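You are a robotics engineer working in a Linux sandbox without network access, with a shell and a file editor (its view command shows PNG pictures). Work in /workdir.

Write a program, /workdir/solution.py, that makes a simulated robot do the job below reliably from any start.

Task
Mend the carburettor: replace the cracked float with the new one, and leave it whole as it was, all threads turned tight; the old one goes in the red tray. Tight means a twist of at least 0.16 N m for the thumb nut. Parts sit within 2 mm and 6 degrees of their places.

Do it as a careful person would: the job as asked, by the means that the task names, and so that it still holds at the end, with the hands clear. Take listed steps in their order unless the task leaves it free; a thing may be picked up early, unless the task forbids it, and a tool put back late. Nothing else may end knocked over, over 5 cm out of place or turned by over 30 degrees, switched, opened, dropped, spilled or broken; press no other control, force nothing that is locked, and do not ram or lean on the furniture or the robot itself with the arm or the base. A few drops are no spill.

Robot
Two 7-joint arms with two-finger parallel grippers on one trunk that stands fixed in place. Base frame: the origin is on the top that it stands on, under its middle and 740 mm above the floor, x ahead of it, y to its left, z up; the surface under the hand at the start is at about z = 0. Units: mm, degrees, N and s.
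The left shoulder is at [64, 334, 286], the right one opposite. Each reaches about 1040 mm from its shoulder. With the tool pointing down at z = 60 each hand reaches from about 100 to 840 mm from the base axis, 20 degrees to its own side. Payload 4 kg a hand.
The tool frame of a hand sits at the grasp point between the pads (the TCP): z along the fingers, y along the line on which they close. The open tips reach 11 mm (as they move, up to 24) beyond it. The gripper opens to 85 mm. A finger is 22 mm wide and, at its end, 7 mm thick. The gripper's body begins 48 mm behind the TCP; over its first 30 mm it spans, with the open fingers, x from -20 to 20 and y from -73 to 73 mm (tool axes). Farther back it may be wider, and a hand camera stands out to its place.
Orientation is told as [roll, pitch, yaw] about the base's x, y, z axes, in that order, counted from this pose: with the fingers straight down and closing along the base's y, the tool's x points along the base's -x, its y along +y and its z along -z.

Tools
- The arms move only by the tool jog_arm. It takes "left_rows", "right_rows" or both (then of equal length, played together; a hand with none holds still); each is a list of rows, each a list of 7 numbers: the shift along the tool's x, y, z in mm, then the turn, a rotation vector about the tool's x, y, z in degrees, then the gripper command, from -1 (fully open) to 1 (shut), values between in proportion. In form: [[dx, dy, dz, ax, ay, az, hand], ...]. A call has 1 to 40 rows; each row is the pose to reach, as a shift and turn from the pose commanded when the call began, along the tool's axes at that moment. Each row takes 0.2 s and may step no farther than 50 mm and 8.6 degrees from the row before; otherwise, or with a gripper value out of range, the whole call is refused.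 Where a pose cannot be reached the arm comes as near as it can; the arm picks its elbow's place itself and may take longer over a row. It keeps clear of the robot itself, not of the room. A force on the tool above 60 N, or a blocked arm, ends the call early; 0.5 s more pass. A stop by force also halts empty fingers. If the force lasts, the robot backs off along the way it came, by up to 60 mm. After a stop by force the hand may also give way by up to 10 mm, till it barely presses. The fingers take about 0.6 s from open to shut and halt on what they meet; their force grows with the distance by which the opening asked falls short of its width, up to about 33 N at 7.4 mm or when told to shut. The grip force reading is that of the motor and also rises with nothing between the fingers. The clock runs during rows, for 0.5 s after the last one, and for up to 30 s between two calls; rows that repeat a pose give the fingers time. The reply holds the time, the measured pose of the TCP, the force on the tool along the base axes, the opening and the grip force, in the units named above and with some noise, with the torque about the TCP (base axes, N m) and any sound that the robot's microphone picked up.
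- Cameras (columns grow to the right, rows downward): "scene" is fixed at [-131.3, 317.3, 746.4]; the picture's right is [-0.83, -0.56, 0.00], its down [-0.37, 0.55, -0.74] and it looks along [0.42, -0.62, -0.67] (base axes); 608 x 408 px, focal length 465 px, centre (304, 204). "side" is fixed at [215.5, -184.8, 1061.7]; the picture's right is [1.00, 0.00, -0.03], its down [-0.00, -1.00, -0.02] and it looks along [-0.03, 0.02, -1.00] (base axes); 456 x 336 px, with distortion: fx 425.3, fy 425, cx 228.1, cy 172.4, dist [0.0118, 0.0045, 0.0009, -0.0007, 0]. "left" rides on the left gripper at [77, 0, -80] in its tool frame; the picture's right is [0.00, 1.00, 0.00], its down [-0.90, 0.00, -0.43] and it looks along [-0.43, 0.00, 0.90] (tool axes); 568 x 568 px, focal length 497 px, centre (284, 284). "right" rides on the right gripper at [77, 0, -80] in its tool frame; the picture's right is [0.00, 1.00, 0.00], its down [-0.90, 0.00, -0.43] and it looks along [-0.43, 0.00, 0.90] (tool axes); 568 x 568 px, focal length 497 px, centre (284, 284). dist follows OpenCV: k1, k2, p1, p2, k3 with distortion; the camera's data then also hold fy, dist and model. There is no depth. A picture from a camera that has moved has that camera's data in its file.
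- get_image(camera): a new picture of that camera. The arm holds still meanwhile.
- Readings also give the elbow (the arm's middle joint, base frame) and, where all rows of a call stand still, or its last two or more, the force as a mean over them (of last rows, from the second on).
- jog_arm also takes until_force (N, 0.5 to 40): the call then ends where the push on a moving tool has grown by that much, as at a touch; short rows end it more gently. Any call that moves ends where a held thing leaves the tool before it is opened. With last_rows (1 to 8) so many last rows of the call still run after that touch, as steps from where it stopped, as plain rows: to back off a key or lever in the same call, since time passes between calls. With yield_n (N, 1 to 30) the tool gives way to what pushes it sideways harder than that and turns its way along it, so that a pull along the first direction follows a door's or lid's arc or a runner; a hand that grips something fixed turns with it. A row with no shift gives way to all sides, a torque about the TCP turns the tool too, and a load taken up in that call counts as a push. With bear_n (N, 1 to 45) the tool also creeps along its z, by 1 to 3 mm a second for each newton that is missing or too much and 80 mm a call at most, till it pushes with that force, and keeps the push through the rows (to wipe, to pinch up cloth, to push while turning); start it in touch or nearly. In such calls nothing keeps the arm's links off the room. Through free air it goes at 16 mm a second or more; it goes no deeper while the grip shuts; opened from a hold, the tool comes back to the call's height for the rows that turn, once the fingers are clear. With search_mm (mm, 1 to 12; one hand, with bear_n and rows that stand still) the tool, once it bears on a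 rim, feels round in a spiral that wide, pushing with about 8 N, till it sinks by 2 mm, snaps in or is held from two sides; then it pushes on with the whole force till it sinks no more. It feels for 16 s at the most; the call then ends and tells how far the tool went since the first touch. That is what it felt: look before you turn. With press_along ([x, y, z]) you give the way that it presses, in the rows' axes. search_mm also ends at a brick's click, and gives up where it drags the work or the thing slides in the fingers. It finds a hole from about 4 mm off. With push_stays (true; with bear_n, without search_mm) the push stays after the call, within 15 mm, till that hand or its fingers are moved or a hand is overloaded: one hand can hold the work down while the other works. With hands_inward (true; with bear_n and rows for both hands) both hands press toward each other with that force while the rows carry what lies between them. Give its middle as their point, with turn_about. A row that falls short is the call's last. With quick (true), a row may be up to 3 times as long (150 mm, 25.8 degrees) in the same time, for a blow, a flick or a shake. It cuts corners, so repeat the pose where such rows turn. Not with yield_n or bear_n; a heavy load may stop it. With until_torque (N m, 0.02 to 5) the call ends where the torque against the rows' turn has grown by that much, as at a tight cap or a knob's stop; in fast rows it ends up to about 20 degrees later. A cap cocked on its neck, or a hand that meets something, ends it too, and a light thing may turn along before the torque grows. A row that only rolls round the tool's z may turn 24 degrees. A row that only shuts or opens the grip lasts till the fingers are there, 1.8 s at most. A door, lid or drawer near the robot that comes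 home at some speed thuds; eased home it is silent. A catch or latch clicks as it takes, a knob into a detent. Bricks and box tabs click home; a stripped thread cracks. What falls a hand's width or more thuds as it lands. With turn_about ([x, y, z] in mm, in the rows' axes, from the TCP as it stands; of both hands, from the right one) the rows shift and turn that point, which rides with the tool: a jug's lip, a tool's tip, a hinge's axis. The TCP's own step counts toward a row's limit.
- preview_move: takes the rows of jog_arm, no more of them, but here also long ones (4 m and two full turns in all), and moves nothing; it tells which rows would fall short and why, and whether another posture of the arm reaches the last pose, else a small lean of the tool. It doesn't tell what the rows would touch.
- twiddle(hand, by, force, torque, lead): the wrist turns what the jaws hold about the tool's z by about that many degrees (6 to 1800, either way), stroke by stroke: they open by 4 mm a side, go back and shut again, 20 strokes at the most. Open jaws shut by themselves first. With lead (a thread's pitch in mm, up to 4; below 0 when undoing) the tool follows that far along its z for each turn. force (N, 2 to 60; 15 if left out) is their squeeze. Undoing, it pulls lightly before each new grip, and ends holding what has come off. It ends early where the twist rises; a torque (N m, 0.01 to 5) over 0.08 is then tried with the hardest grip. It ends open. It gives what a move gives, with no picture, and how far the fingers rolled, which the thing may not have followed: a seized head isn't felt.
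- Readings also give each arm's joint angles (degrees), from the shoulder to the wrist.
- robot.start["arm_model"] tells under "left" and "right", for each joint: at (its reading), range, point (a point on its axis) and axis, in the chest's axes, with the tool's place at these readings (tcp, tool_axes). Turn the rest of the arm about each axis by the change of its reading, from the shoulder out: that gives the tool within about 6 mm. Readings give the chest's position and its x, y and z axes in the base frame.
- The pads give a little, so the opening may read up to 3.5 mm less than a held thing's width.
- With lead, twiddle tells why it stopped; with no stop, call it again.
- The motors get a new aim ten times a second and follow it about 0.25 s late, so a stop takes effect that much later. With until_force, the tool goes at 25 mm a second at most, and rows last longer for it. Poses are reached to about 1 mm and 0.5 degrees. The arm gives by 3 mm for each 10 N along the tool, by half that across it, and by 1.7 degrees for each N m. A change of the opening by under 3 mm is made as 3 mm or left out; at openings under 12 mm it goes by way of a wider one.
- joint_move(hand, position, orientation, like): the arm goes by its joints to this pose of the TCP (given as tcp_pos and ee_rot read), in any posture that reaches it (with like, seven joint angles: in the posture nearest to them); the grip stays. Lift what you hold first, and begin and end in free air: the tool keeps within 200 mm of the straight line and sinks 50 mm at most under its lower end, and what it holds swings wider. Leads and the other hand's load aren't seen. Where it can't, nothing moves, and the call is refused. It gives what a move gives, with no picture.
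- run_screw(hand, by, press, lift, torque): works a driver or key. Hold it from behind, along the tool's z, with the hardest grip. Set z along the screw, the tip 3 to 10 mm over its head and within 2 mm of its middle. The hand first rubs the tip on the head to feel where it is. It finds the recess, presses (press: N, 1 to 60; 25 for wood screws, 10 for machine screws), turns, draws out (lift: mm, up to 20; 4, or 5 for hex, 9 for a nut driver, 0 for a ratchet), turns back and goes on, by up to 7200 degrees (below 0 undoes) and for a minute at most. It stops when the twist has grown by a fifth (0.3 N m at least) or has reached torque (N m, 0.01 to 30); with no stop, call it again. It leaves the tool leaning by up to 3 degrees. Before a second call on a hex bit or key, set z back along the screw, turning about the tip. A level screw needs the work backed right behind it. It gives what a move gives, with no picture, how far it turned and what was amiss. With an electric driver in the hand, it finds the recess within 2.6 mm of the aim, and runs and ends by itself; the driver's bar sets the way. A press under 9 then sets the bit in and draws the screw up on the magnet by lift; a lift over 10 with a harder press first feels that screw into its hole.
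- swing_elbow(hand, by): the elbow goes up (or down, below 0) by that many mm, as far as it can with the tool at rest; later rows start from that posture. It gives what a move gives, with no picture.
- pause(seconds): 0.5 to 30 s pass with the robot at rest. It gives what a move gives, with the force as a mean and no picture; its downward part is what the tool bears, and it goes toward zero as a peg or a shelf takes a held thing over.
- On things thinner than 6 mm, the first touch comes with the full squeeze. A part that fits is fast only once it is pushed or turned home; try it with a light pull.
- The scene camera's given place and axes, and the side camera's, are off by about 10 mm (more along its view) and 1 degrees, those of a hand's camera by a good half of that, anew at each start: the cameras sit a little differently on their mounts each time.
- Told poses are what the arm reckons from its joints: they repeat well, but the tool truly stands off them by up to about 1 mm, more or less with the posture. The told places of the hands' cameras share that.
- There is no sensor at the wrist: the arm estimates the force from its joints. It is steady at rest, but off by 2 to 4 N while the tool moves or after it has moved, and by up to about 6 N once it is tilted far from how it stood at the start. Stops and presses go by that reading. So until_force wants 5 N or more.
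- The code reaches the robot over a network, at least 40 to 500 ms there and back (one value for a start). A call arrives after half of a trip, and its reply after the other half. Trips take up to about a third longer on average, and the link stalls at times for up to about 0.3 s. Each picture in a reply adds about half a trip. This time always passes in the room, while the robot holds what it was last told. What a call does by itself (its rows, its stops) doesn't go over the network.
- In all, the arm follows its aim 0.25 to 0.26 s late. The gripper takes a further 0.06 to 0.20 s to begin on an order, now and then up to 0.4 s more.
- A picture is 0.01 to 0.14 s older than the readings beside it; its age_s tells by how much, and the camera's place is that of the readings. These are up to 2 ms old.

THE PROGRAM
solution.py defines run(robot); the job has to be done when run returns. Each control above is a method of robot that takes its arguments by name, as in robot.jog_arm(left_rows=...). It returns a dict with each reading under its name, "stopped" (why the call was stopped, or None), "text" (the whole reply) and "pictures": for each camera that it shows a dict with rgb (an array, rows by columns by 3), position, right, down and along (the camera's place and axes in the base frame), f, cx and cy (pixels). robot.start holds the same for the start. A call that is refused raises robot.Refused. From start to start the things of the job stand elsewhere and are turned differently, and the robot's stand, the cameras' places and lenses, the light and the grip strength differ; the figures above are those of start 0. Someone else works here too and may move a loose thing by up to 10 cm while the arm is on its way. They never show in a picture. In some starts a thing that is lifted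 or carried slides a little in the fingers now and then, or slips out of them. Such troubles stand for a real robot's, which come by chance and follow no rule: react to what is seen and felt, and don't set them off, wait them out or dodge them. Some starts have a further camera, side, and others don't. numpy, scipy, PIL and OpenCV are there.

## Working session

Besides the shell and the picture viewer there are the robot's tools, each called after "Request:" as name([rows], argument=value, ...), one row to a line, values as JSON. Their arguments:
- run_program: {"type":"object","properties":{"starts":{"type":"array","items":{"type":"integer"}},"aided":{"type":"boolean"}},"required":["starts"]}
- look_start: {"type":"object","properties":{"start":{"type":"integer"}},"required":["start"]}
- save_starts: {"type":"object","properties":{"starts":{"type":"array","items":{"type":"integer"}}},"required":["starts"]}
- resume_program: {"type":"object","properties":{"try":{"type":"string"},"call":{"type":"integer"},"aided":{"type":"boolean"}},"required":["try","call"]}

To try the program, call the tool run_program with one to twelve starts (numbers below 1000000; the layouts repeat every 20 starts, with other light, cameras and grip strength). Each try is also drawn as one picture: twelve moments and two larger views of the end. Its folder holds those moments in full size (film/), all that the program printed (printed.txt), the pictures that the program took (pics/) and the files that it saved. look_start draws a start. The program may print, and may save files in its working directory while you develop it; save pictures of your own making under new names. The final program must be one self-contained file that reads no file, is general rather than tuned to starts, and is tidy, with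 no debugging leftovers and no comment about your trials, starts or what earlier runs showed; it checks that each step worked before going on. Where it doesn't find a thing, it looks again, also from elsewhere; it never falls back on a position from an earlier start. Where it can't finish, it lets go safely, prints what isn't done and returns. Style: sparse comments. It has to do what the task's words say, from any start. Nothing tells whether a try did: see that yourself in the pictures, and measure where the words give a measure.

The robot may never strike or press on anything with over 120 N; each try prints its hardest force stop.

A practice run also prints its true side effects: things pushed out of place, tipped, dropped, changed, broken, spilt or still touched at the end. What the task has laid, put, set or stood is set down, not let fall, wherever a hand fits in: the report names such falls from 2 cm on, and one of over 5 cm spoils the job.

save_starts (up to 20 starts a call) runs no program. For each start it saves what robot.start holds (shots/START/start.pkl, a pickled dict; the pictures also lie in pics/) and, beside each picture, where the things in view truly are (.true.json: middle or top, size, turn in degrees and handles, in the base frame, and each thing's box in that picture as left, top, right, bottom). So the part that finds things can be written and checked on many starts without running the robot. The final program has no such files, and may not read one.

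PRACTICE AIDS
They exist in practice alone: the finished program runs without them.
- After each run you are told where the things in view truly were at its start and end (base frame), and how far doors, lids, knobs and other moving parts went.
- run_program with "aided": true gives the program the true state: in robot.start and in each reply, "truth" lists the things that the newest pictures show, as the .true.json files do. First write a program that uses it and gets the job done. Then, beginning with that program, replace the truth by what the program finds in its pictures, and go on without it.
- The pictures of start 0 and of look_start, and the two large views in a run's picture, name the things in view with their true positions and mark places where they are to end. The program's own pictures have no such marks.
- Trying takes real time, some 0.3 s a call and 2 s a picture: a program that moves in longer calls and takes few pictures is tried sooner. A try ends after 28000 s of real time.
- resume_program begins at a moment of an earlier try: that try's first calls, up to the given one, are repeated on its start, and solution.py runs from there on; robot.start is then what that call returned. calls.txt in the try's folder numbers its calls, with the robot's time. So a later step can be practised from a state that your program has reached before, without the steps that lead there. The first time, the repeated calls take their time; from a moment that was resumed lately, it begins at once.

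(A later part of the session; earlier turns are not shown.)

```bash
cd /workdir && cat dev/p4_job.py
```

```text
# ---------------------------------------------------------------- the job

HOVER, STROKE, TIGHT = 45.0, 210.0, 0.19
PADS = np.array([0.0, 0.0, 18.0])
NUDGES = [np.zeros(3)] * 2 + [toward(a) * r for r, count in ((1.1, 4), (2.2, 7)) for a in np.arange(count) * 360 / count]
HALF_TURN = np.arange(0, 180, 20.0)
TABLE = np.array([450.0, 0, 0]) + lattice(760, 7)


def find_leaflet(views, carb):
    """The leaflet stands near the carburettor and faces it."""
    places, found = carb + lattice(440, 22), []
    for yaw in np.arange(0, 360, 9):
        facing = ((carb - places) @ toward(yaw) > 70) & (abs((carb - places) @ toward(yaw + 90)) < 330)
        found += match(views, LEAFLET_PATTERN, places[facing], (yaw,))
    return sharpen(views, LEAFLET_PATTERN, max(found, key=lambda m: m.score), 30, 9)


def studs(place, yaw):
    return [at(place, NUT.seat) + sign * STUD * toward(yaw) for sign in (1, -1)]


def adjust(sightings, mount, carb):
    """The camera mount and the carburettor's place that explain sightings of the nuts best, and how many fit."""
    def misfit(x):
        nuts, errors = studs(x[6:8], x[8]), []
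        for view, k, pixel in sightings:
            view.remount(x[:6])
            errors.append((view.project(nuts[k]) - pixel) * np.linalg.norm(nuts[k] - view.eye) / view.f)
        return np.concatenate([np.ravel(errors) / 0.2, x[:6] / [5, 5, 12, 0.6, 0.6, 0.6]])

    best = least_squares(misfit, [*mount, *carb.place[:2], carb.yaw], loss="soft_l1")
    agreeing = np.sum(np.linalg.norm(best.fun[:-6].reshape(-1, 2), axis=1) < 5)
    return best.x[:6], Match(at(best.x[6:], 0), best.x[8], agreeing)


class Hold(NamedTuple):
    """A part's top and axes in the tool frame, and the hand's pitch at the grip."""
    offset: np.ndarray
    turn: np.ndarray
    pitch: float

    @property
    def level(self):
        """The pitch at which the part would be upright."""
        return float(np.degrees(np.arctan2(self.turn[0, 2], -self.turn[2, 2])))


class Part:
    def __init__(self, name, kind):
        self.name, self.kind = name, kind
        self.top, self.axes = None, np.eye(3)  # as last seen; no top while it is held or lost
        self.seat, self.seat_yaw = None, None  # its top when fitted with the hand's heading there, and its own
        self.hold = None

    def stand(self, top, yaw=0.0):
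        self.top, self.axes = top, spin(UP * yaw)

    @property
    def upright(self):
        return self.axes[2, 2] > 0.99

    @property
    def foot(self):
        return at(self.top - self.axes[:, 2] * self.kind.height / 2, self.top[2] - self.kind.below(self.axes))

    @property
    def line(self):
        """The heading that a grip must have, give or take half a turn; None if any will do."""
        if abs(self.axes[2, 2]) < 0.99:
            return bearing(self.axes[:, 2])
        return bearing(self.axes[:, 0]) if self.kind is COVER else None

    @property
    def on_seat(self):
        return self.seat is not None and self.upright and apart(self.top, self.seat.p) < 4 and self.top[2] > self.kind.seat - 4

    @property
    def posts(self):
        if self.top is None:
            return []
        kind, height = self.kind, self.top[2] + np.max(self.kind.shell @ self.axes[2]) + 4
        if kind is COVER and self.upright:
            return [(*(self.top + self.axes[:, 0] * x)[:2], r, height) for x, r in ((0, kind.radius), (STUD, 8), (-STUD, 8))]
        return [(*self.foot[:2], kind.extent, height)]

    def held_at(self, pose):
        return Hold((self.top - pose.p) @ pose.axes * [1, 0, 1], pose.axes.T @ self.axes, pose.pitch)

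    def righting(self, hold):
        """The pitch at which to set it down: turned toward upright if that gets it over, else as it was taken."""
        turn = np.clip(hold.level - hold.pitch, -100, 100)
        pitch = float(np.clip(hold.pitch + turn, *self.kind.pitches))
        return pitch if abs(pitch - hold.pitch) >= min(abs(turn) - 15, 80) else hold.pitch


class Job:
    def __init__(self, robot):
        self.robot = robot
        self.arms = [Arm(robot, side) for side in ("left", "right")]
        self.arm, self.held, self.carb, self.refused = None, None, None, []
        self.mount, self.table, self.scene_shift = np.zeros(6), None, np.zeros(3)
        self.nuts = [Part("first nut", NUT), Part("second nut", NUT)]
        self.cover, self.ring = Part("cover", COVER), Part("baffle ring", RING)
        self.old, self.new = Part("cracked float", OLD_FLOAT), Part("new float", NEW_FLOAT)
        self.room = Room([arm.shoulder for arm in self.arms], [*self.nuts, self.cover, self.ring, self.old, self.new])

    def steps(self):
        yield "find the carburettor", self.survey
        for part in (*self.nuts, self.cover, self.ring):
            yield f"take off the {part.name}", partial(self.bring, part, self.lay_aside)
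        yield "put the cracked float in the tray", partial(self.bring, self.old, self.lay_in_tray)
        for part in (self.new, self.ring, self.cover, *self.nuts):
            yield f"fit the {part.name}", partial(self.bring, part, self.fit)
        for nut in self.nuts:
            yield f"tighten the {nut.name}", partial(self.tighten, nut)

    # ------------------------------------------------------------ getting about

    def route(self, goal):
        """The lowest way across to the goal that keeps the hand and its load clear; None if there is none."""
        arm, hand = self.arm, hand_balls(max(self.arm.width, self.arm.opening))
        if self.held:
            load = self.held.hold.offset + self.held.kind.shell[::3] @ self.held.hold.turn.T
            hand = np.vstack([hand, balls(load, 4)])

        def clearance(pose):
            return self.room.clearance(arm.body(pose, hand))

        lowest = max(arm.pose.p[2], goal.p[2])
        for level in (lowest, *np.arange(lowest + 10, 400, 10)):
            ends = arm.pose.level(level), goal.level(level)
            needed = min(12, *(clearance(pose.level(max(level, 290))) - 3 for pose in ends))
            for across in arm.ways(*ends):
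                if all(clearance(pose) >= needed for pose in across) and all(
                        clearance(pose) >= needed for pose in in_steps(across, 16)):
                    return [pose if arm.reaches(pose) else arm.leaning(pose.p, arm.twist(pose)) for pose in across]
        return None

    def travel(self, goal):
        """Go to the goal; False, with a note to avoid it, if the arm does not get there."""
        arm = self.arm
        for _ in range(2):
            across = self.route(goal)
            if across and arm.move(across[0], *across, across[-1], goal):
                return True
            if across and arm.state["stopped"]:
                raise Trouble("the arm met something on its way")
            if "at its end" not in arm.state["text"]:
                break
            arm.straighten()
        self.refused.append(goal)
        return False

    def roomiest(self, spot, target, opening, part=None, worth=None):
        """The best pose that puts a point of the tool frame on the target; None where the hand has no room."""
        arm, hand, out = self.arm, hand_balls(opening), self.arm.outward(target)
        line, (low, high) = (part.line, part.kind.pitches) if part else (None, NUT.pitches)
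        twists = range(-150, 151, 15) if line is None else wrap(line - out + np.array([0, 180]))
        best, best_rate = None, -np.inf
        for twist, pitch in itertools.product(twists, sorted({low, high, *range(-40, high, 5)}, key=abs)):
            pose = aimed(spot, target, out + twist, pitch)
            rate = -0.02 * abs(twist) - 0.3 * abs(pitch) - 0.3 * max(-pitch, 0) - 18 * bool(pitch) + (worth(pose) if worth else 0)
            if rate + 25 > best_rate and abs(twist) < 165 and arm.reaches(pose) and arm.reaches(pose.shifted(UP * HOVER)):
                gap = self.room.leeway(arm.body(pose, hand), part)
                rate += min(gap, 30 * (gap - 4), 25) - 300 * sum(map(pose.resembles, self.refused))
                if gap > (-10 if part else 3) and rate > best_rate:
                    best, best_rate = pose, rate
        return best

    # ------------------------------------------------------------ looking

    def look(self):
        self.arm.rest()
        return View(self.robot.get_image(camera=self.arm.side)["pictures"][self.arm.side], self.mount, self.table)

    def look_at(self, point, distance, lowest=0):
        """A view of the point from this distance or, for want of room, a greater one; None if there is none."""
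        arm = self.arm
        for more in (0, 0, 60, 120):
            pose = self.roomiest(arm.camera + arm.gaze * (distance + more), point, arm.width,
                                 worth=lambda q: 0 if q.p[2] >= lowest else -np.inf)
            if pose and self.travel(pose):
                return self.look()
        return None

    def overlook(self, place):
        """A wide view from over everything on the table, which also extends the map; None if there is none."""
        view = self.look_at(at(place, 0), 430, LEAFLET[2] + 30)
        if view:
            view.blank(self.arm.body(self.arm.pose, finger_balls(self.arm.width)))
            self.room.map([view])
        return view

    def scene(self, picture=None):
        view = View(picture or self.robot.get_image(camera="scene")["pictures"]["scene"])
        view.eye = view.eye + self.scene_shift
        for arm in self.arms:
            view.blank(arm.links())
        return view

    def engage(self, cost):
        """Pick the working arm and park the other; False if that changes nothing."""
        arm, idle = sorted(self.arms, key=cost)
        if arm is self.arm:
            return False
        rest = at(idle.shoulder + toward(np.sign(idle.shoulder[1]) * 5) * 270, 430)
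        idle.move(idle.pose.level(max(idle.p[2], 350)), Pose(rest, idle.outward(rest) + np.clip(idle.twist(idle.pose), -140, 140)))
        self.arm, self.room.idle_arm = arm, np.vstack([idle.links(), idle.body(idle.pose, hand_balls(85))])
        arm.straighten()
        return True

    def circle(self, place, z):
        """Views from over a place with the wrist turned three ways."""
        twists = np.array([1, 0, -1]) * np.copysign(100, self.arm.twist(self.arm.pose))
        views = [self.look() for twist in twists if self.travel(self.arm.leaning(at(place, z), twist))]
        if not views:
            raise Trouble("the hand does not get over the carburettor")
        return views

    def survey(self):
        pictures = self.robot.start["pictures"]
        first, plain = self.scene(pictures["scene"]), View(pictures["scene"])
        for guess in match([plain], CARB_PATTERN, TABLE[TABLE[:, 0] > 0], HALF_TURN, 3):
            guess = sharpen([plain], CARB_PATTERN, guess, 9, 15)
            if guess.score < 1.5 or min(apart(arm.shoulder, guess.place) for arm in self.arms) > 700:
                continue
            self.engage(lambda arm: apart(arm.shoulder, guess.place))
            views = self.circle(guess.place, 310)
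            carb = sharpen(views, CARB_PATTERN, match(views, CARB_PATTERN, guess.place + lattice(110, 7), HALF_TURN)[0], 8, 12)
            if carb.score > 1.6:
                break
        else:
            raise Trouble("the carburettor is not to be seen")
        self.scene_shift = carb.place - guess.place
        first.eye = first.eye + self.scene_shift
        self.room.leaflet = foot, facing, _ = find_leaflet([*views, first, self.scene()], carb.place)
        if self.engage(lambda arm: apart(arm.shoulder, carb.place) - 0.3 * (arm.shoulder - foot) @ toward(facing)):
            views = self.circle(carb.place, 310)
        self.table = np.median([view.table for view in views], 0)
        carb = self.calibrate(carb, views)
        self.room.map([*views, first, self.scene()])
        ends = (self.overlook(foot + toward(facing + side) * LEAFLET[0] / 2) for side in (90, -90))
        views += [view for view in ends if view]
        self.room.leaflet = sharpen(views, LEAFLET_EDGES, sharpen(views, LEAFLET_EDGES, self.room.leaflet, 70, 12), 15, 3)
        self.chart(carb, [*views[:3], first, self.scene()])

    def calibrate(self, guess, high_views):
        """Work out both the camera's mount and the carburettor's place from views of its nuts."""
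        for z in (205, 235, 195):
            views, carb, mount = high_views + self.circle(guess.place, z), guess, np.zeros(6)
            for reach in (14, 2):
                sightings = []
                for view in views:
                    view.remount(mount)
                    expected = carb if reach < 10 else sharpen([view], CARB_PATTERN, guess, 18, 6)
                    for k, nut in enumerate(studs(expected.place, expected.yaw)):
                        fit = view.locate(NUT, nut, np.eye(3), lattice(reach, 0.6), FREE)
                        if fit.support > 0.5:
                            sightings.append((view, k, view.project(fit.top)))
                mount, carb = adjust(sightings, mount, carb)
            if carb.score >= 8:
                self.mount = mount
                return carb
        raise Trouble("the carburettor's nuts are not to be made out")

    def chart(self, carb, views):
        """Note the seats of the parts, the free table, the tray and the new float."""
        arm, room, self.carb = self.arm, self.room, carb.place
        heading = arm.outward(self.carb) + wrap(carb.yaw - arm.outward(self.carb), 180)
        for nut, top in zip(self.nuts, studs(self.carb, carb.yaw)):
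            nut.top, nut.seat = top, Pose(top, arm.outward(top) + STROKE / 2)
            room.fixtures.append((*top[:2], 5, 131))
        for part in (self.cover, self.ring, self.old):
            part.stand(at(self.carb, part.kind.seat), heading)
            part.seat = Pose(part.top, heading)
        room.fixtures += [(*self.carb[:2], radius, height) for radius, height in ((72, 8), (55, 86), (8, 114))]
        places = room.open_places(TABLE)
        tray = sharpen(views, TRAY_PATTERN, match(views, TRAY_PATTERN, places, HALF_TURN)[0], 8, 14)
        spare = sharpen(views, part_pattern(NEW_FLOAT), match(views, part_pattern(NEW_FLOAT), places)[0], 6, 0)
        room.tray = tray if tray.score > 0.3 else None
        self.new.top = at(spare.place, NEW_FLOAT.height) if spare.score > 0.3 else None

    def measure(self, part, reach):
        """Fit an upright part near the place where it was last seen; False if it is not there."""
        fit = self.look().locate(part.kind, part.top, part.axes, lattice(reach, 0.5), FLAT)
        if fit.support > 0.42:
            part.top, part.axes = fit.top, fit.axes
        return fit.support > 0.42

    def gauge(self, nut):
        """Measure the height of a nut on its stud; False if it is not there."""
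        fit = self.look().locate(NUT, at(nut.seat.p, nut.top[2]), np.eye(3), lattice(4, 0.25, UP), RISE)
        if fit.support > 0.4:
            nut.top = fit.top
        return fit.support > 0.4
< truncated lines 299-316 >
...ene = left[unseen], self.scene()
            if not len(left):
                return
            scene.blank(known)
            hint = match([scene], pattern, left, yaws)[0]
            place = hint.place if hint.score > 0.4 else min(left, key=partial(apart, near))

    def find(self, part, near):
        """Search for a part, however it lies, on the table, in the tray or on the carburettor."""
        kind, part.top = part.kind, None
        known = self.room.lookalikes(kind)
        perches = [GASKET] + [other.top[2] for other in (self.old, self.new, self.cover) if other.top is not None and other.on_seat]
        for place in self.hunt(part_pattern(kind), (0.0,), near, known, perches):
            view = self.look_at(place + UP * kind.height / 2, 220)
            if view:
                view.blank(known)
                fit = view.recognise(kind, place)
                if fit.support > 0.65 and view.filling(kind, fit) > 0.2:
                    part.top, part.axes = fit.top, fit.axes
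                    return
        raise Trouble(f"the {part.name} is not to be found")

    def see_tray(self, view, near):
        found = sharpen([view], TRAY_PATTERN, match([view], TRAY_PATTERN, near + lattice(40, 6), HALF_TURN)[0], 8, 14)
        if found.score > 0.8:
            self.room.tray = found
        return found.score > 0.8

    def find_tray(self):
        for place in self.hunt(TRAY_PATTERN, HALF_TURN, self.room.tray.place if self.room.tray else self.carb):
            view = self.look_at(place, 330)
            if view and self.see_tray(view, place):
                return
        raise Trouble("the tray is not to be found")

    def in_hand(self, part):
        """The held part as the camera sees it; None if it has tipped or slid too far in the fingers."""
        view, arm, kind = self.look(), self.arm, part.kind
        top, axes = arm.p + arm.axes @ part.hold.offset, arm.axes @ part.hold.turn
        free = view.locate(kind, top, axes, lattice(10, 0.5, arm.axes[:, 0], arm.axes[:, 2]), [*FREE, [0, 0, 0, *arm.axes[:, 1]]])
        slide = free.top[2] - top[2]
        flat = view.locate(kind, top + UP * slide * (abs(slide) > 1.2), axes, lattice(5, 0.5), FLAT)
        tipped = np.linalg.norm(turn_of(free.axes @ flat.axes.T)) > 4 and free.support > flat.support
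        return None if flat.support < 0.42 or tipped or abs(slide) > 6 else flat

    # ------------------------------------------------------------ taking

    def bring(self, part, put):
        for _ in range(14):
            try:
                if self.take(part) and put(part):
                    return
            except Slipped:
                self.held = None
                self.arm.open_to(part.kind.opening)
                self.find(part, self.arm.p)
        raise Trouble(f"the {part.name} could not be brought to its place")

    def grip_pose(self, part):
        """How to take a part: for one that has fallen over, so that it can be turned back."""
        def worth(pose):
            return 2 * abs(part.righting(part.held_at(pose)) - pose.pitch)

        if part.on_seat:
            return Pose(part.top + UP * part.kind.grip, part.seat.heading)
        pose = self.roomiest(PADS, self.pads_place(part), part.kind.opening, part, worth)
        if pose is None:
            raise Trouble(f"there is no room to grip the {part.name}")
        return pose

    def pads_place(self, part):
        return part.foot + UP * (part.kind.height + part.kind.grip) - PADS

    def realigned(self, grip, part):
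        turn = 0.0 if part.line is None else wrap(part.line - grip.heading, 180)
        return aimed(PADS, self.pads_place(part), grip.heading + turn, grip.pitch)

    def reach(self, part):
        """Bring the open fingers round a part, looking again on the way."""
        arm = self.arm
        if arm.opening != part.kind.opening:
            if apart(arm.p, self.carb) < 70:
                arm.move(arm.pose.level(max(arm.pose.p[2], 170)))
            arm.open_to(part.kind.opening)
        if part.top is None or not part.upright:
            self.find(part, self.carb if part.top is None else part.top)
        for _ in range(6):
            grip = self.grip_pose(part)
            if not self.travel(grip.shifted(UP * HOVER)):
                continue
            if part.upright and not self.measure(part, 5 if part.on_seat else 14):
                self.find(part, part.top)
                continue
            grip = self.realigned(grip, part)
            arm.move(grip.shifted(UP * HOVER))
            if arm.feel(grip.p[2], 10):
                if part.upright and abs(grip.pitch) < 1 and self.measure(part, 4):
                    arm.move(self.realigned(grip, part))
                return arm.settle()
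            arm.move(grip.shifted(UP * HOVER))
            self.refused.append(grip)
            if not part.upright:
                self.find(part, part.top)
        raise Trouble(f"the fingers do not get round the {part.name}")

    def take(self, part):
        arm, kind = self.arm, part.kind
        self.reach(part)
        if part.seat_yaw is None and part.on_seat:
            part.seat, part.seat_yaw = Pose(part.top, arm.pose.heading), bearing(part.axes[:, 0])
            if part is self.old:
                self.new.seat, self.new.seat_yaw = self.ring.seat.level(kind.seat), 0.0
        if kind is NUT and part.on_seat:
            self.unscrew(part)
        else:
            part.hold = part.held_at(arm.pose._replace(p=arm.p))
            if not arm.shut(kind):
                return False
        if part.on_seat and not arm.feel(kind.seat + kind.grip + kind.lead + 6, 18):
            arm.feel(part.top[2] + kind.grip, 8)
            arm.open_to(kind.opening)
            return False
        self.held, part.top = part, None
        return True

    def unscrew(self, nut):
        """Undo the nut stroke by stroke, till a light pull lifts it."""
        arm = self.arm
        nut.hold = Hold(UP * NUT.grip, FLIP, 0.0)
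        for _ in range(26):
            arm.roll(STROKE, arm.pose.p[2] - nut.top[2] - NUT.grip)
            if not arm.shut(NUT):
                break
            arm.roll(-STROKE, -STROKE / 360)
            if nut.top[2] > NUT.seat + 4 and arm.feel(arm.pose.p[2] + 7, 7):
                return
            arm.open_to(NUT.opening)
            if not self.gauge(nut):
                nut.top = nut.top + UP * STROKE / 360
        raise Trouble(f"the {nut.name} does not come off")

    # ------------------------------------------------------------ putting down

    def resting(self, part, pose, floor):
        """The pose lowered till the held part, or else the fingertips, would touch the floor."""
        drop = part.kind.below(pose.axes @ part.hold.turn) - pose.axes[2] @ part.hold.offset
        return pose.level(floor + max(drop, 24))

    def set_down(self, part, pose, floor):
        """Lower the held part till it stands, and let go; False if it meets something higher up."""
        arm, kind, rest = self.arm, part.kind, self.resting(part, pose, floor)
        arm.feel(rest.p[2] - 6, 6)
        down = arm.p[2] < rest.p[2] + 13
        if down:
            arm.open_to(kind.opening)
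            self.held, part.top, part.axes = None, arm.p + arm.axes @ part.hold.offset, arm.axes @ part.hold.turn
            if abs(pose.pitch - part.hold.level) < 30:
                part.stand(at(part.top, floor + kind.height), bearing(part.axes[:, 0]))
        arm.move(rest.shifted(UP * HOVER))
        return down

    def free_spots(self, part, pitches):
        """Places and headings, nearest to the carburettor first, at which the hand has room for all these pitches."""
        arm, room, kind, hand = self.arm, self.room, part.kind, hand_balls(part.kind.opening)
        places = room.bare[room.gap(room.bare) > kind.extent + 35]
        places = places[np.argsort(np.linalg.norm(places - self.carb, axis=1))]
        for place, twist in itertools.product(places, (0, 45, -45, 90, -90, 135, -135) if any(pitches) else (0,)):
            heading, target = arm.outward(place) + twist, at(place, kind.height + kind.grip) - PADS
            poses = (aimed(PADS, target, heading, pitch) for pitch in (0.0, *pitches))
            if arm.reaches(Pose(at(place, 190), heading)) and all(
                    arm.reaches(q) and arm.reaches(q.shifted(UP * HOVER)) and room.leeway(arm.body(q, hand)) > 18 for q in poses):
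                yield aimed(PADS, target, heading, pitches[0])

    def lay_aside(self, part):
        """Set the held part on a free stretch of table, turning it back if it had fallen over."""
        hold, pitch, refused = part.hold, part.righting(part.hold), []
        plans = [[pitch], [hold.pitch]]
        if abs(pitch - hold.level) >= 30:
            plans.insert(0, [pitch, np.copysign(40, pitch - hold.level)])
        for spot in itertools.chain(*(self.free_spots(part, pitches) for pitches in plans)):
            if all(apart(spot.p, other.p) > 70 for other in refused):
                pose = self.resting(part, spot, 0.0)
                if self.travel(pose.shifted(UP * HOVER)) and self.set_down(part, pose, 0.0):
                    if part.upright and (abs(spot.pitch - hold.pitch) > 5 or not self.measure(part, 14)):
                        self.find(part, part.top)
                    return True
                refused.append(spot)
        raise Trouble(f"there is no free place for the {part.name}")

    def lay_in_tray(self, part):
        kind = part.kind
        if not self.room.tray:
            self.find_tray()
        for _ in range(5):
            place = self.room.tray.place
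            pose = self.roomiest(PADS, at(place, TRAY_FLOOR + kind.height + kind.grip) - PADS, kind.opening)
            if pose is None:
                raise Trouble("there is no room at the tray")
            if abs(part.hold.level) > 2:
                return not self.lay_aside(part)
            if not self.travel(pose.shifted(UP * (HOVER + 10))):
                continue
            if not self.see_tray(self.look(), place):
                self.find_tray()
            elif apart(place, self.room.tray.place) < 7 and self.set_down(part, pose, TRAY_FLOOR):
                return self.in_tray(part)
        raise Trouble("the float could not be lowered into the tray")

    def in_tray(self, part):
        self.travel(self.arm.pose.level(130))
        if not self.see_tray(self.look(), self.room.tray.place):
            self.find_tray()
        if not (part.upright and self.measure(part, 16)):
            self.find(part, part.top)
        inside = abs((part.top - self.room.tray.place) @ spin(UP * self.room.tray.yaw))[:2]
        return part.upright and bool(np.all(inside < np.array(TRAY[:2]) / 2 - 12))

    # ------------------------------------------------------------ fitting

    def fit(self, part):
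        """Lower the held part onto its post or stud; False if it has to be taken again."""
        arm, kind = self.arm, part.kind
        above = kind.seat + kind.grip + kind.lead + 20
        if abs(part.hold.level) < 2 and abs(part.hold.pitch) < 2 and self.travel(part.seat.level(above)):
            for nudge in NUDGES:
                seen = self.in_hand(part)
                if seen is None:
                    break
                turn = wrap(part.seat_yaw - bearing(seen.axes[:, 0]), 180) if kind is COVER else 0.0
                home = Pose(part.seat.p - spin(UP * turn) @ (seen.top - arm.p) + nudge, arm.pose.heading + turn)
                clear = home.p[2] + kind.lead + 3
                arm.move(home.level(max(arm.pose.p[2], clear)))
                if not arm.feel(clear, 8):
                    break
                arm.settle()
                arm.feel(home.p[2] - 2, 10)
                if kind is NUT and arm.p[2] < home.p[2] + kind.lead - 1.3 and self.start_thread():
                    return self.run_down(part, arm.p[2] - home.p[2])
                if kind is not NUT and arm.p[2] < home.p[2] + 3:
                    return self.leave_seated(part)
                arm.feel(clear, 18)
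                arm.move(Pose(at(home.p, clear), part.seat.heading))
            arm.feel(above, 18)
        return not self.lay_aside(part)

    def leave_seated(self, part):
        self.arm.open_to(part.kind.opening)
        self.held = None
        part.stand(part.seat.p, part.seat_yaw)
        self.arm.move(self.arm.pose.shifted(UP * 25))
        return self.measure(part, 4) and apart(part.top, part.seat.p) < 2

    def start_thread(self):
        """Turn the nut onto its stud, and try it with a light pull."""
        arm = self.arm
        arm.move(arm.pose.shifted(-0.7 * UP))
        arm.roll(STROKE, STROKE / 360)
        return not arm.feel(arm.pose.p[2] + 6, 7)

    def run_down(self, nut, height):
        """Screw the nut on from this height over its seat, till it has stopped sinking."""
        arm, seated = self.arm, 0
        self.held = None
        nut.stand(nut.seat.p + UP * height)
        for _ in range(24):
            arm.open_to(NUT.opening)
            arm.roll(-STROKE)
            if not self.gauge(nut):
                nut.top = at(nut.top, max(nut.top[2] - STROKE / 360, NUT.seat))
            seated += nut.top[2] < NUT.seat + 0.6
            if seated == 3:
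                return True
            arm.move(nut.seat.level(nut.top[2] + NUT.grip))
            if not arm.shut(NUT):
                break
            arm.roll(STROKE, min(STROKE / 360, nut.top[2] - NUT.seat))
        raise Trouble(f"the {nut.name} does not go down its stud")

    def tighten(self, nut):
        arm = self.arm
        for _ in range(4):
            self.reach(nut)
            arm.call("twiddle", hand=arm.side, by=120, force=20, lead=1.0, torque=TIGHT)
            tight = "rose to the torque" in arm.state["text"]
            arm.sync()
            arm.move(nut.seat.level(NUT.seat + NUT.grip))
            if tight and self.gauge(nut) and nut.top[2] < NUT.seat + 1.2:
                return
        raise Trouble(f"the {nut.name} does not come tight")

    def withdraw(self):
        """Set down what is still held, and lift the open hand clear."""
        arm = self.arm
        if self.held:
            with suppress(Trouble, Slipped, self.robot.Refused):
                self.lay_aside(self.held)
        if arm.load:
            with suppress(Slipped):
                arm.feel(arm.load.height + arm.load.grip - 3, 6)
            arm.open_to(min(arm.width + 14, 85))
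        arm.move(arm.pose.shifted(UP * HOVER), arm.leaning(at(arm.p, max(arm.p[2] + HOVER, 300)), arm.twist(arm.pose)))


def run(robot):
    job = Job(robot)
    steps = list(job.steps())
    try:
        while steps:
            steps[0][1]()
            steps.pop(0)
        print("The float is replaced and both nuts are tight.")
    except (Trouble, Slipped, robot.Refused) as trouble:
        print(f"Stopped: {trouble}. Not done: " + "; ".join(name for name, _ in steps))
    if job.arm:
        job.withdraw()
```

```bash
cd /workdir && sed -n 290,322p dev/p4_job.py; cat dev/spy.py dev/drill.py dev/inject.py dev/ed.py dev/lib.py dev/sim.py
```

```text
            part.top, part.axes = fit.top, fit.axes
        return fit.support > 0.42

    def gauge(self, nut):
        """Measure the height of a nut on its stud; False if it is not there."""
        fit = self.look().locate(NUT, at(nut.seat.p, nut.top[2]), np.eye(3), lattice(4, 0.25, UP), RISE)
        if fit.support > 0.4:
            nut.top = fit.top
        return fit.support > 0.4

    def hunt(self, pattern, yaws, near, known=np.zeros((0, 4)), perches=()):
        """Places that have the thing's colours: near its last place, where the scene shows them, then all over."""
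        left, place, tried = self.room.open_places(TABLE), at(near, 0), []
        left = left[np.linalg.norm(left - at(self.arm.shoulder, 0), axis=1) < 950]
        for _ in range(18):
            view, distance = self.overlook(place), np.linalg.norm(left - place, axis=1)
            unseen = distance > 70
            if view:
                unseen &= (distance > 260) | (view.colours(left) != COLOURS.index("table"))
                view.blank(known)
                found = match([view], pattern, self.room.open_places(place + lattice(270, 3.5)), yaws, 4)
                found += [match([view], pattern, at(self.carb, z) + lattice(48, 2), yaws)[0] for z in perches]
                for spot, _, score in sorted(found, key=lambda m: -m.score):
                    if score > 0.3 and sum(np.linalg.norm(spot - other) < 12 for other in tried) < 2:
                        tried.append(spot)
                        yield spot
            left, scene = left[unseen], self.scene()
            if not len(left):
                return
            scene.blank(known)
            hint = match([scene], pattern, left, yaws)[0]
            place = hint.place if hint.score > 0.4 else min(left, key=partial(apart, near))



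import pickle as _pickle, time as _time, traceback as _tb
_lines = []; _print = print; _S = {}
np.set_printoptions(precision=1, suppress=True, linewidth=220)
def note(*a, loud=False):
    spy = _S['spy']; l = f"{len(spy.log):4d} {spy.last['t']:6.1f} " + '  ' * _S.get('depth', 0) + ' '.join(str(x) for x in a); _lines.append(l)
    if loud:
        _S['loud'] = _S.get('loud', 0) + 1
        if _S['loud'] <= 9: _print(' '.join(l.split())[:150])
def extra(o):
    known = ('left_', 'right_', 'chest', 't:', 'right joints allow', 'left joints allow', 'stops so far')
    return ' | '.join(l for l in o['text'].split('\n') if l and not l.startswith(known))
class Spy:
    def __init__(s, robot):
        s._r = robot; s.start = robot.start; s.Refused = robot.Refused; s.log = []; s.last = robot.start; s.tag = ''; s.truth = robot.start.get('truth'); s.hook = None
    def __getattr__(s, name):
        def f(**kw):
            if s.hook: kw = s.hook(name, kw) or kw
            o = getattr(s._r, name)(**kw)
            if name not in ('get_image', 'preview_move'): s.last = o
            if o.get('truth') is not None: s.truth = o['truth']
            s.log.append(dict(n=len(s.log) + 1, call=name, kw=kw, tag=s.tag, out={k: v for k, v in o.items() if k != 'pictures'}))
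            x = extra(o)
            if name != 'get_image' and x and 'as much as was asked' not in x: note('!', name, x[:400], loud=(name != 'twiddle' or 'rose to the torque' not in x) and ('thud' not in x or not _S.get('armed')))
            return o
        return f
_TN = {'first nut': 'thumb nut', 'second nut': 'thumb nut', 'cover': 'float chamber cover'}
def _true(part, near=None):
    c = [t for t in _S['spy'].truth or [] if t['name'] == _TN.get(part.name, part.name) and 'centre' in t]
    near = part.top if near is None else near
    if not c or near is None: return ''
    t = min(c, key=lambda t: apart(t['centre'], near)); return f"true {t['centre']} yaw {t['yaw']} tilt {t['tilt']}"
def _tilt(axes): return np.degrees(np.arccos(np.clip(axes[2, 2], -1, 1)))
def _fmt(x):
    if isinstance(x, Part): return x.name
    if isinstance(x, Kind): return 'kind'
    if isinstance(x, View): return 'view'
    if isinstance(x, Pose): return f'P{x.p} h{x.heading:.0f} l{np.linalg.norm(x.lean):.0f} p{x.pitch:.0f}'
    if isinstance(x, Fit): return f'F{x.top} t{_tilt(x.axes):.0f} s{x.support:.2f}'
    if isinstance(x, Match): return f'M{x.place} y{x.yaw:.0f} s{x.score:.2f}'
    if isinstance(x, float): return f'{x:.1f}'
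    if isinstance(x, list): return f'[{len(x)}]'
    if callable(x): return x.__name__
    return str(x)
_fits = []
_refine = View.refine
def _spy_refine(s, kind, top, axes, freedoms):
    f = _refine(s, kind, top, axes, freedoms); _fits.append(f)
    _S['refs'].append(dict(n=len(_S['spy'].log), kind=[k for k in ('NUT', 'COVER', 'RING', 'NEW_FLOAT', 'OLD_FLOAT') if globals()[k] is kind][0], tag=_S['spy'].tag, top=f.top, axes=f.axes, support=f.support, dof=len(freedoms)))
    return f
View.refine = _spy_refine
_recognise = View.recognise
def _spy_recognise(s, kind, foot):
    f = _recognise(s, kind, foot); note('. recognise', foot, _fmt(f)); return f
View.recognise = _spy_recognise
def _wrap(cls, name, enter=False):
    g = getattr(cls, name)
    def f(s, *a, **kw):
        spy = _S['spy']; args = ' '.join(_fmt(x) for x in a); old = spy.tag
        if cls is Job: spy.tag = old + '/' + name; _S['job'] = s
        if enter: note('>', name, args); _S['depth'] = _S.get('depth', 0) + 1
        k = len(_fits)
        try: r = g(s, *a, **kw)
        except Exception as e:
            if enter: _S['depth'] -= 1
            note('x', name, args, repr(e), loud=False); raise
        finally: spy.tag = old
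        if enter: _S['depth'] -= 1
        arm = s if cls is Arm else s.arm; more = ''
        if name in ('measure', 'gauge'): more = f"top {a[0].top} yaw {bearing(a[0].axes[:, 0]):.1f} s{max(x.support for x in _fits[k:]):.2f} {_true(a[0])}"
        if name == 'find': more = f"top {a[0].top} tilt {_tilt(a[0].axes):.0f} line {a[0].line} {_true(a[0])}"
        if name == 'in_hand':
            exp = arm.p + arm.axes @ a[0].hold[0]; fr, fl = _fits[-2:]
            more = f"free {(fr.top - exp) @ arm.axes} pitch {turn_of(fr.axes @ (arm.axes @ a[0].hold[1]).T) @ arm.axes[:, 1]:.1f} s{fr.support:.2f} flat {(fl.top - exp) @ arm.axes} s{fl.support:.2f} off {a[0].hold[0]} {_true(a[0], exp)}"
        if name == 'see_tray': more = f"{_fmt(s.room.tray)} true {[(t['centre'], t['yaw']) for t in spy.truth or [] if t['name'] == 'red tray' and 'centre' in t][:1]}"
        if name == 'chart':
            more = f"mount {s.mount} carb {s.carb} shift {s.scene_shift} leaflet {_fmt(s.room.leaflet)} bare {len(s.room.bare)} {arm.side} tray {_fmt(s.room.tray)} new {s.new.top}"
            _S['cal'] = dict(mount=s.mount, table=s.table, shift=s.scene_shift, side=arm.side, bare=s.room.bare, leaflet=tuple(s.room.leaflet or ()), carb=tuple(a[0]))
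        if cls is Arm or name == 'travel': more = f"at {arm.p} err {arm.p - arm.pose.p} tw {arm.twist(arm.pose):.0f} w {arm.width} F {arm.read('wrist_force')} g {arm.read('finger_force')} J {np.round(arm.read('joint angles')).astype(int)}"
        bad = r is False and name in ('measure', 'gauge', 'take', 'shut', 'see_tray', 'set_down', 'calibrate', 'start_thread', 'leave_seated', 'in_tray') or name == 'in_hand' and r is None
        note('<' if enter else '.', name, args, '->', _fmt(r), more, loud=bad and not _S.get('armed') or name == 'find' and not _S.get('armed'))
        return r
    setattr(cls, name, f)
for _n in ('feel', 'settle', 'shut', 'straighten'): _wrap(Arm, _n)
for _n in ('travel', 'measure', 'gauge', 'in_hand', 'see_tray', 'start_thread', 'leave_seated', 'in_tray', 'set_down', 'chart'): _wrap(Job, _n)
for _n in ('calibrate', 'bring', 'take', 'find', 'find_tray', 'lay_aside', 'lay_in_tray', 'fit', 'tighten', 'withdraw'): _wrap(Job, _n, True)
_run = run
def _hook(spy): return None
def run(robot):
    spy = _S['spy'] = Spy(robot); _S['refs'] = []; spy.hook = _hook(spy); t0 = _time.process_time()
    try: _run(spy)
    except Exception: _print(_tb.format_exc()[-1500:])
    finally:
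        _print('calls', len(spy.log), 't', spy.last['t'], 'cpu', round(_time.process_time() - t0))
        _pickle.dump(dict(start={k: v for k, v in spy.start.items() if k != 'pictures'}, log=spy.log, refs=_S['refs'], cal=_S.get('cal')), open('log.pkl', 'wb')); open('notes.txt', 'w').write('\n'.join(_lines) + '\n')
_P, _MAXD = 0.035, 14
def _hook(spy):
    rng = np.random.default_rng(int(abs(spy.start['pictures']['scene']['position'][0]) * 100)); done = _S['done'] = []
    def hook(name, kw):
        job = _S.get('job')
        if not (name == 'jog_arm' and job and job.arm and job.arm.load and _S.get('armed') and len(done) < _MAXD): return None
        if not (job.held or job.arm.load is not NUT) or 'set_down' in spy.tag: return None
        key = job.arm.side + '_rows'; rows = kw[key]
        if len(rows) < 4 or _S.get('bring_drops', 0) >= 1: return None
        p = _P * (0.4 if 'until_force' in kw else 1)
        if rng.random() > 1 - (1 - p) ** len(rows): return None
        k = int(rng.integers(1, len(rows) - 1)); rows = [list(r) for r in rows[:k + 2]]
        for r in rows[k:]: r[6] = max(-1.0, 1 - (job.arm.width + 9) / 42.5)
        done.append(_S['part'].name); _S['bring_drops'] = _S.get('bring_drops', 0) + 1
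        o = spy._r.jog_arm(**{key: (rows + [rows[-1]] * 2)[-40:]}); note('INJECT drop', _S['part'].name, o[job.arm.side + '_tcp_pos'], spy.tag)
        spy.log.append(dict(n=len(spy.log) + 1, call='jog_arm', kw={}, tag='inject', out={k: v for k, v in o.items() if k != 'pictures'}))
        return {key: [[0, 0, 0, 0, 0, 0, 1.0]]}
    return hook
def _steps(job):
    lost = set(); res = _S['res'] = []
    def do(part, put):
        if part in lost: return
        if put == job.fit and lost & {job.old, job.new, job.ring, job.cover}: put = job.lay_aside
        _S['part'], _S['bring_drops'] = part, 0; n = len(_S['spy'].log)
        try: job.bring(part, put); ok = True
        except Trouble as e:
            ok = False; lost.add(part); note('FAILED', part.name, e, loud=True); job.withdraw(); job.held = None
        if _S['bring_drops'] or not ok: res.append(f"{part.name.split()[-1] if 'float' not in part.name else part.name[:3]}@{n}{'+' if ok else '-'}{len(_S['spy'].log) - n}")
    def arm(): _S['armed'] = True
    yield 'survey', job.survey
    yield 'arm', arm
    for nut in job.nuts: yield 'nut', partial(do, nut, job.lay_aside)
    for k in range(2):
        for part, put in [(job.cover, job.lay_aside), (job.ring, job.lay_aside), (job.new, job.lay_aside) if k else (job.old, job.lay_in_tray),
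                          (job.new, job.fit), (job.ring, job.fit), (job.cover, job.fit), (job.nuts[k], job.lay_aside)]:
            yield part.name, partial(do, part, put)
    yield 'sum', lambda: _print(' '.join(res))
Job.steps = _steps
_Q, _MAX = {'first nut': .2, 'second nut': .2, 'cover': .35, 'baffle ring': .25, 'cracked float': .3, 'new float': .3}, 4
def _hook(spy):
    rng = np.random.default_rng(int(abs(spy.start['pictures']['scene']['position'][0]) * 100)); done = []
    def hook(name, kw):
        job = _S.get('job')
        if not (name == 'jog_arm' and job and job.held and job.arm.load and spy.tag.endswith('/travel') and len(done) < _MAX): return None
        key = job.arm.side + '_rows'; rows = kw[key]
        if len(rows) < 5 or rng.random() > _Q[job.held.name] * (0.4 if job.held.name in done else 1): return None
        k = int(rng.integers(2, len(rows) - 1)); rows = [list(r) for r in rows[:k + 2]]
        for r in rows[k:]: r[6] = max(-1.0, 1 - (job.arm.width + 9) / 42.5)
        done.append(job.held.name); o = spy._r.jog_arm(**{key: (rows + [rows[-1]] * 2)[-40:]}); note('INJECT drop', job.held.name, o[job.arm.side + '_tcp_pos'], loud=True)
        return {key: [[0, 0, 0, 0, 0, 0, 1.0]]}
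    return hook
H,V,R,M,J=(f'/workdir/dev/{n}.py' for n in ('p0_head','p1_vision','p2_room','p3_motion','p4_job'))
def sub(f,a,b):
    s=open(f).read(); assert s.count(a)==1,(f,a,s.count(a)); open(f,'w').write(s.replace(a,b))
def between(f,a,b,new):
    s=open(f).read(); i=s.index(a); j=s.index(b,i); open(f,'w').write(s[:i]+new+s[j:])
import sys; sys.path[:0]=['/workdir','/workdir/dev']
import pickle, glob, json, os
exec(''.join(open(f'/workdir/dev/{f}.py').read() for f in ('p0_head','p1_vision','p2_room','p3_motion','p4_job')))
from m import montage
np.set_printoptions(precision=2,suppress=True,linewidth=220)
KINDS={k:globals()[k] for k in ('NUT','COVER','RING','NEW_FLOAT','OLD_FLOAT')}
def loadpic(png):
    d=json.load(open(png.replace('.png','.json'))); d['rgb']=cv2.imread(png)[...,::-1].copy(); return d
class Run:
        s.path=path; s.D=pickle.load(open(f'{path}/log.pkl','rb')); s.cal=s.D.get('cal')
        files=sorted((f for f in glob.glob(f'{path}/pics/*.png') if not os.path.basename(f).startswith('000')),key=lambda f:int(os.path.basename(f).split('_')[0]))
        ns=[e['n'] for e in s.D['log'] if e['call']=='get_image']; s.file=dict(zip(ns,files))
    def view(s,n): return View(loadpic(s.file[n]),s.cal['mount'],s.cal['table'])
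    def best(s,kind,tags=('measure',)):
        out={}
        for r in s.D['refs']:
            if r['kind']==kind and r['tag'].split('/')[-1] in tags and r['n'] in s.file and (r['n'] not in out or r['support']>out[r['n']]['support']): out[r['n']]=r
        return list(out.values())
def overlay(v,kind,top,axes,half=None,size=420):
    pts,_=kind.outline(top,axes,v.eye); px=v.project(top+pts@axes.T); c=(px.max(0)+px.min(0))/2; half=half or np.ptp(px,axis=0).max()/2*1.3
    k=size/2/half; M=np.array([[k,0,size/2-k*c[0]],[0,k,size/2-k*c[1]]])
    im=cv2.warpAffine(np.clip(v.rgb[...,::-1],0,255).astype(np.uint8),M,(size,size),flags=cv2.INTER_CUBIC)
    for p in px: cv2.circle(im,tuple(np.round((M@[*p,1])*8).astype(int)),7,(255,0,255),-1,cv2.LINE_AA,3)
    return im
exec(open('/workdir/dev/lib.py').read())
from layouts import layout, start
class Fake:
    Refused=RuntimeError
    def __init__(s,n): s.start=start(n%20)
def job_from(path):
    n=int(path.split('start')[-1]); R=Run(path); c=R.cal; J=Job(Fake(n)); J.arm=[a for a in J.arms if a.side==c['side']][0]
    J.room.leaflet=Match(*c['leaflet']); J.room.bare=c['bare']; J.room.edges=ConvexHull(np.vstack([J.room.bare,J.room.stand])[:,:2]).equations
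    carb=Match(*c['carb']); J.room.map=lambda v:None
    T=layout(n%20)
    import builtins
    g=globals(); keep=g['match'],g['sharpen']
    g['match']=lambda *a,**k:[Match(np.zeros(3),0,0)]; g['sharpen']=lambda *a,**k:Match(np.zeros(3),0,0)
    J.chart(carb,[]); g['match'],g['sharpen']=keep
    J.room.tray=Match(at(T['red tray']['centre'],0),T['red tray']['yaw'],1); J.new.top=at(T['new float']['centre'],18)
    idle=[a for a in J.arms if a is not J.arm][0]; rest=at(idle.shoulder+toward(np.sign(idle.shoulder[1])*5)*270,430)
    idle.state={**idle.state,idle.side+'_tcp_pos':rest,idle.side+'_elbow':at(idle.shoulder-[45,0,0],704),idle.side+'_ee_rot':[0,0,45*np.sign(rest[1])]}; idle.sync()
    J.room.idle_arm=np.vstack([idle.links(), idle.body(idle.pose, hand_balls(85))])
    return J
def draw(J,marks=(),name='x.png'):
    im=np.full((1000,1000,3),255,np.uint8); P=lambda p:(int(500-p[1]*.7),int(800-p[0]*.7))
    for p in J.room.bare: cv2.circle(im,P(p),2,(150,200,220),-1)
    G=np.array([400.,0,0])+lattice(700,5)
    for p in G[J.room.gap(G)<0]: cv2.circle(im,P(p),1,(90,90,90),-1)
    for p in G[abs(J.room.inside(G))<3]: cv2.circle(im,P(p),1,(0,0,255),-1)
    for p,c in marks: cv2.circle(im,P(p),3,c,-1)
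    cv2.imwrite(name,im)
```

```bash
cd /workdir && ls runs | tail -30; ls runs/023 | head -20; cat dev/t_rec.py dev/t_rec2.py; cat /tmp/show2.py; df -h . | tail -1
```

```text
021_start11
021_start12
021_start13
021_start14
021_start15
021_start16
021_start2
021_start6
021_start7
021_start9
022_start40
022_start41
022_start43
022_start44
022_start49
022_start51
022_start57
022_start6
023_start60
023_start61
023_start62
023_start63
023_start64
023_start65
023_start66
023_start67
023_start68
023_start69
023_start70
023_start71
exec(open('/workdir/dev/lib.py').read())
import re,time
TN={'first nut':('thumb nut',NUT),'second nut':('thumb nut',NUT),'cover':('float chamber cover',COVER),'baffle ring':('baffle ring',RING),'cracked float':('cracked float',OLD_FLOAT),'new float':('new float',NEW_FLOAT)}
def cases(paths):
    for path in paths:
        R=Run(path); L=R.D['log']; name=None
        for l in open(path+'/notes.txt'):
            m=re.search(r'> find (.*?) \[',l)
            if m: name=m[1]
            m=re.search(r'^ *(\d+) .*\. recognise \[([^\]]*)\].* s([\d.]+)',l)
            if m and int(m[1]) in R.file:
                n=int(m[1]); foot=np.array(m[2].split(),float); tn,kind=TN[name]
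                ts=[t for e in L[max(n-4,0):n+1] for t in e['out'].get('truth') or [] if t['name']==tn and 'centre' in t and np.linalg.norm(np.array(t['centre'])-foot-UP*10)<42]
                yield path,R,n,name,kind,foot,ts[-1] if ts else None,float(m[3])
def shrink(v,k):
    v.rgb=cv2.GaussianBlur(cv2.resize(v.rgb,None,fx=1/k,fy=1/k,interpolation=cv2.INTER_AREA),(0,0),.65); v.f/=k; v.middle=(v.middle+.5)/k-.5; v.labels=v.label()
def vw(R,n,kind,foot):
    v=R.view(n)
    if kind is COVER and np.linalg.norm(v.eye-foot)<330: shrink(v,1.86)
    return v
if __name__=='__main__':
    half=int(sys.argv[1]); out=[]
    for i,(path,R,n,name,kind,foot,t,old) in enumerate(cases(sys.argv[2:])):
        if i%2!=half or (t is None and foot[0]<100): continue
        v=vw(R,n,kind,foot); t0=time.process_time(); f=v.recognise(kind,foot); c=f.top-f.axes[:,2]*kind.height/2; tilt=np.degrees(np.arccos(np.clip(f.axes[2,2],-1,1)))
        out.append(dict(path=path,n=n,name=name,fit=tuple(f),t=t,old=old,fill=v.filling(kind,f),err=t and np.linalg.norm(c-t['centre']),tilt=tilt,cpu=time.process_time()-t0,foot=foot))
    pickle.dump(out,open(f'/tmp/rec{half}.pkl','wb'))
exec(open('/workdir/dev/t_rec.py').read().split("if __name__")[0])
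O=sorted(pickle.load(open('/tmp/rec0.pkl','rb'))+pickle.load(open('/tmp/rec1.pkl','rb')),key=lambda o:(o['path'],o['n']))
ok=0; ims=[]
for o in O:
    t=o['t']; s=o['fit'][2]; sym=o['name'] in('baffle ring','cracked float','new float')
    dt=t and (min(abs(o['tilt']-t['tilt']),abs(180-o['tilt']-t['tilt'])) if sym else abs(o['tilt']-t['tilt']))
    good=t and o['err']<6 and dt<10 and s>.62
    ok+=bool(good)
    if (t and not good) or (not t and .5<s and o['old']<.8):
        print(o['path'][-2:],o['n'],o['name'][:9],'POS' if t else 'neg',f"s{s:.2f} old{o['old']:.2f} fill{o['fill']:.2f} tilt{o['tilt']:.0f}",t and f"err{o['err']:.0f} T{t['tilt']} off{apart(t['centre'],o['foot']):.0f}")
        im=overlay(vw(Run(o['path']),o['n'],TN[o['name']][1],o['foot']),TN[o['name']][1],*o['fit'][:2],size=250); cv2.putText(im,f"{o['path'][-2:]}:{o['n']}",(3,14),0,.5,(0,255,255)); ims.append(im)
print('good',ok,'of',sum(bool(o['t']) for o in O),'neg',sum(not o['t'] for o in O),'cpu',np.percentile([o['cpu'] for o in O],[50,100]))
ims=ims[:24]
while len(ims)%6: ims.append(0*ims[0])
cv2.imwrite('/tmp/x.png',np.vstack([np.hstack(ims[i:i+6]) for i in range(0,len(ims),6)]))

for nm in ('nut','ring','float','cover'):
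    print(nm,' '.join(f"{a}:{b:.2f}" for a,b in sorted((o['t']['tilt'],o['fit'][2]) for o in O if o['t'] and nm in o['name'] and (10<o['t']['tilt']<170 or o['fit'][2]<.8))))
exec(open('/workdir/dev/lib.py').read())
ims=[]
for a in sys.argv[1:]:
    p,n=a.split(':'); R=Run('runs/'+p); n=min((k for k in R.file if k>=int(n))); print(a,n); im=cv2.resize(cv2.imread(R.file[n]),(380,380)); cv2.putText(im,a.split('start')[1],(5,15),0,.5,(0,255,255)); ims.append(im)
while len(ims)%4: ims.append(0*ims[0])
cv2.imwrite('/tmp/x.png',np.vstack([np.hstack(ims[i:i+4]) for i in range(0,len(ims),4)]))
/dev/vda        252G  4.6G   77G   6% /ls: cannot access 'runs/023': No such file or directory
```

```bash
cd /workdir && grep -H FAILED runs/023_*/notes.txt | cut -c1-170; grep -H "sum\|@" runs/023_*/printed.txt | cut -c1-220 | head -20
```

```text
runs/023_start60/notes.txt: 519 1096.3 FAILED cover there is no room to grip the cover
runs/023_start61/notes.txt: 669 1166.8 FAILED baffle ring there is no room to grip the baffle ring
runs/023_start62/notes.txt: 721 1346.6 FAILED baffle ring there is no room to grip the baffle ring
runs/023_start64/notes.txt: 226  428.4 FAILED second nut there is no room to grip the second nut
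runs/023_start64/notes.txt: 509  924.5 FAILED baffle ring the baffle ring is not to be found
runs/023_start64/notes.txt: 517  934.2 FAILED cover the fingers do not get round the cover
runs/023_start64/notes.txt: 525  943.8 FAILED first nut the fingers do not get round the first nut
runs/023_start64/notes.txt: 533  952.8 FAILED new float the fingers do not get round the new float
runs/023_start65/notes.txt: 402  791.1 FAILED cracked float the cracked float is not to be found
runs/023_start66/notes.txt: 461  839.9 FAILED cover there is no room to grip the cover
runs/023_start67/notes.txt: 411  845.2 FAILED cracked float the cracked float is not to be found
runs/023_start68/notes.txt: 479  967.3 FAILED baffle ring there is no room to grip the baffle ring
runs/023_start70/notes.txt: 418 1025.2 FAILED cover there is no room to grip the cover
runs/023_start71/notes.txt: 381  837.9 FAILED baffle ring there is no room to grip the baffle ring
runs/023_start60/printed.txt:nut@119+103 cover@222+42 cra@286+61 new@347+43 ring@390+62 cover@452-68 ring@539+40 new@579+37 new@616+38 ring@654+39 nut@693+40
runs/023_start61/printed.txt:cover@201+48 ring@249+41 cra@290+42 new@332+45 cover@400+74 new@547+45 ring@592-78
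runs/023_start62/printed.txt:nut@116+104 ring@239+43 cra@282+46 new@328+55 ring@383+44 cover@427+59 cover@508+44 ring@552-170
runs/023_start63/printed.txt:cover@239+91 cover@429+51 ring@543+44 cover@658+53
runs/023_start64/printed.txt:nut@115-112 cra@268+42 ring@331-179 cover@510-8 nut@518-8 new@526-8
runs/023_start65/printed.txt:nut@30+128 cra@285-118 nut@463+49
runs/023_start66/printed.txt:cover@203+52 ring@255+43 cra@298+46 cover@394-68 ring@483+37 new@520+44 ring@580+39 nut@619+37
runs/023_start67/printed.txt:nut@30+106 nut@136+104 cover@240+39 cra@301-111 ring@430+35 nut@483+40
runs/023_start68/printed.txt:nut@114+102 cra@257+65 new@322+92 ring@414-66 cover@480+39 new@555+44
runs/023_start69/printed.txt:nut@42+112 cover@241+40 ring@281+41 new@345+42 cover@456+41 new@515+36 new@551+38 cover@615+72
runs/023_start70/printed.txt:nut@118+103 cover@221-198 new@463+39
runs/023_start71/printed.txt:cover@211+38 ring@249-133 cra@382+49 new@431+40
```

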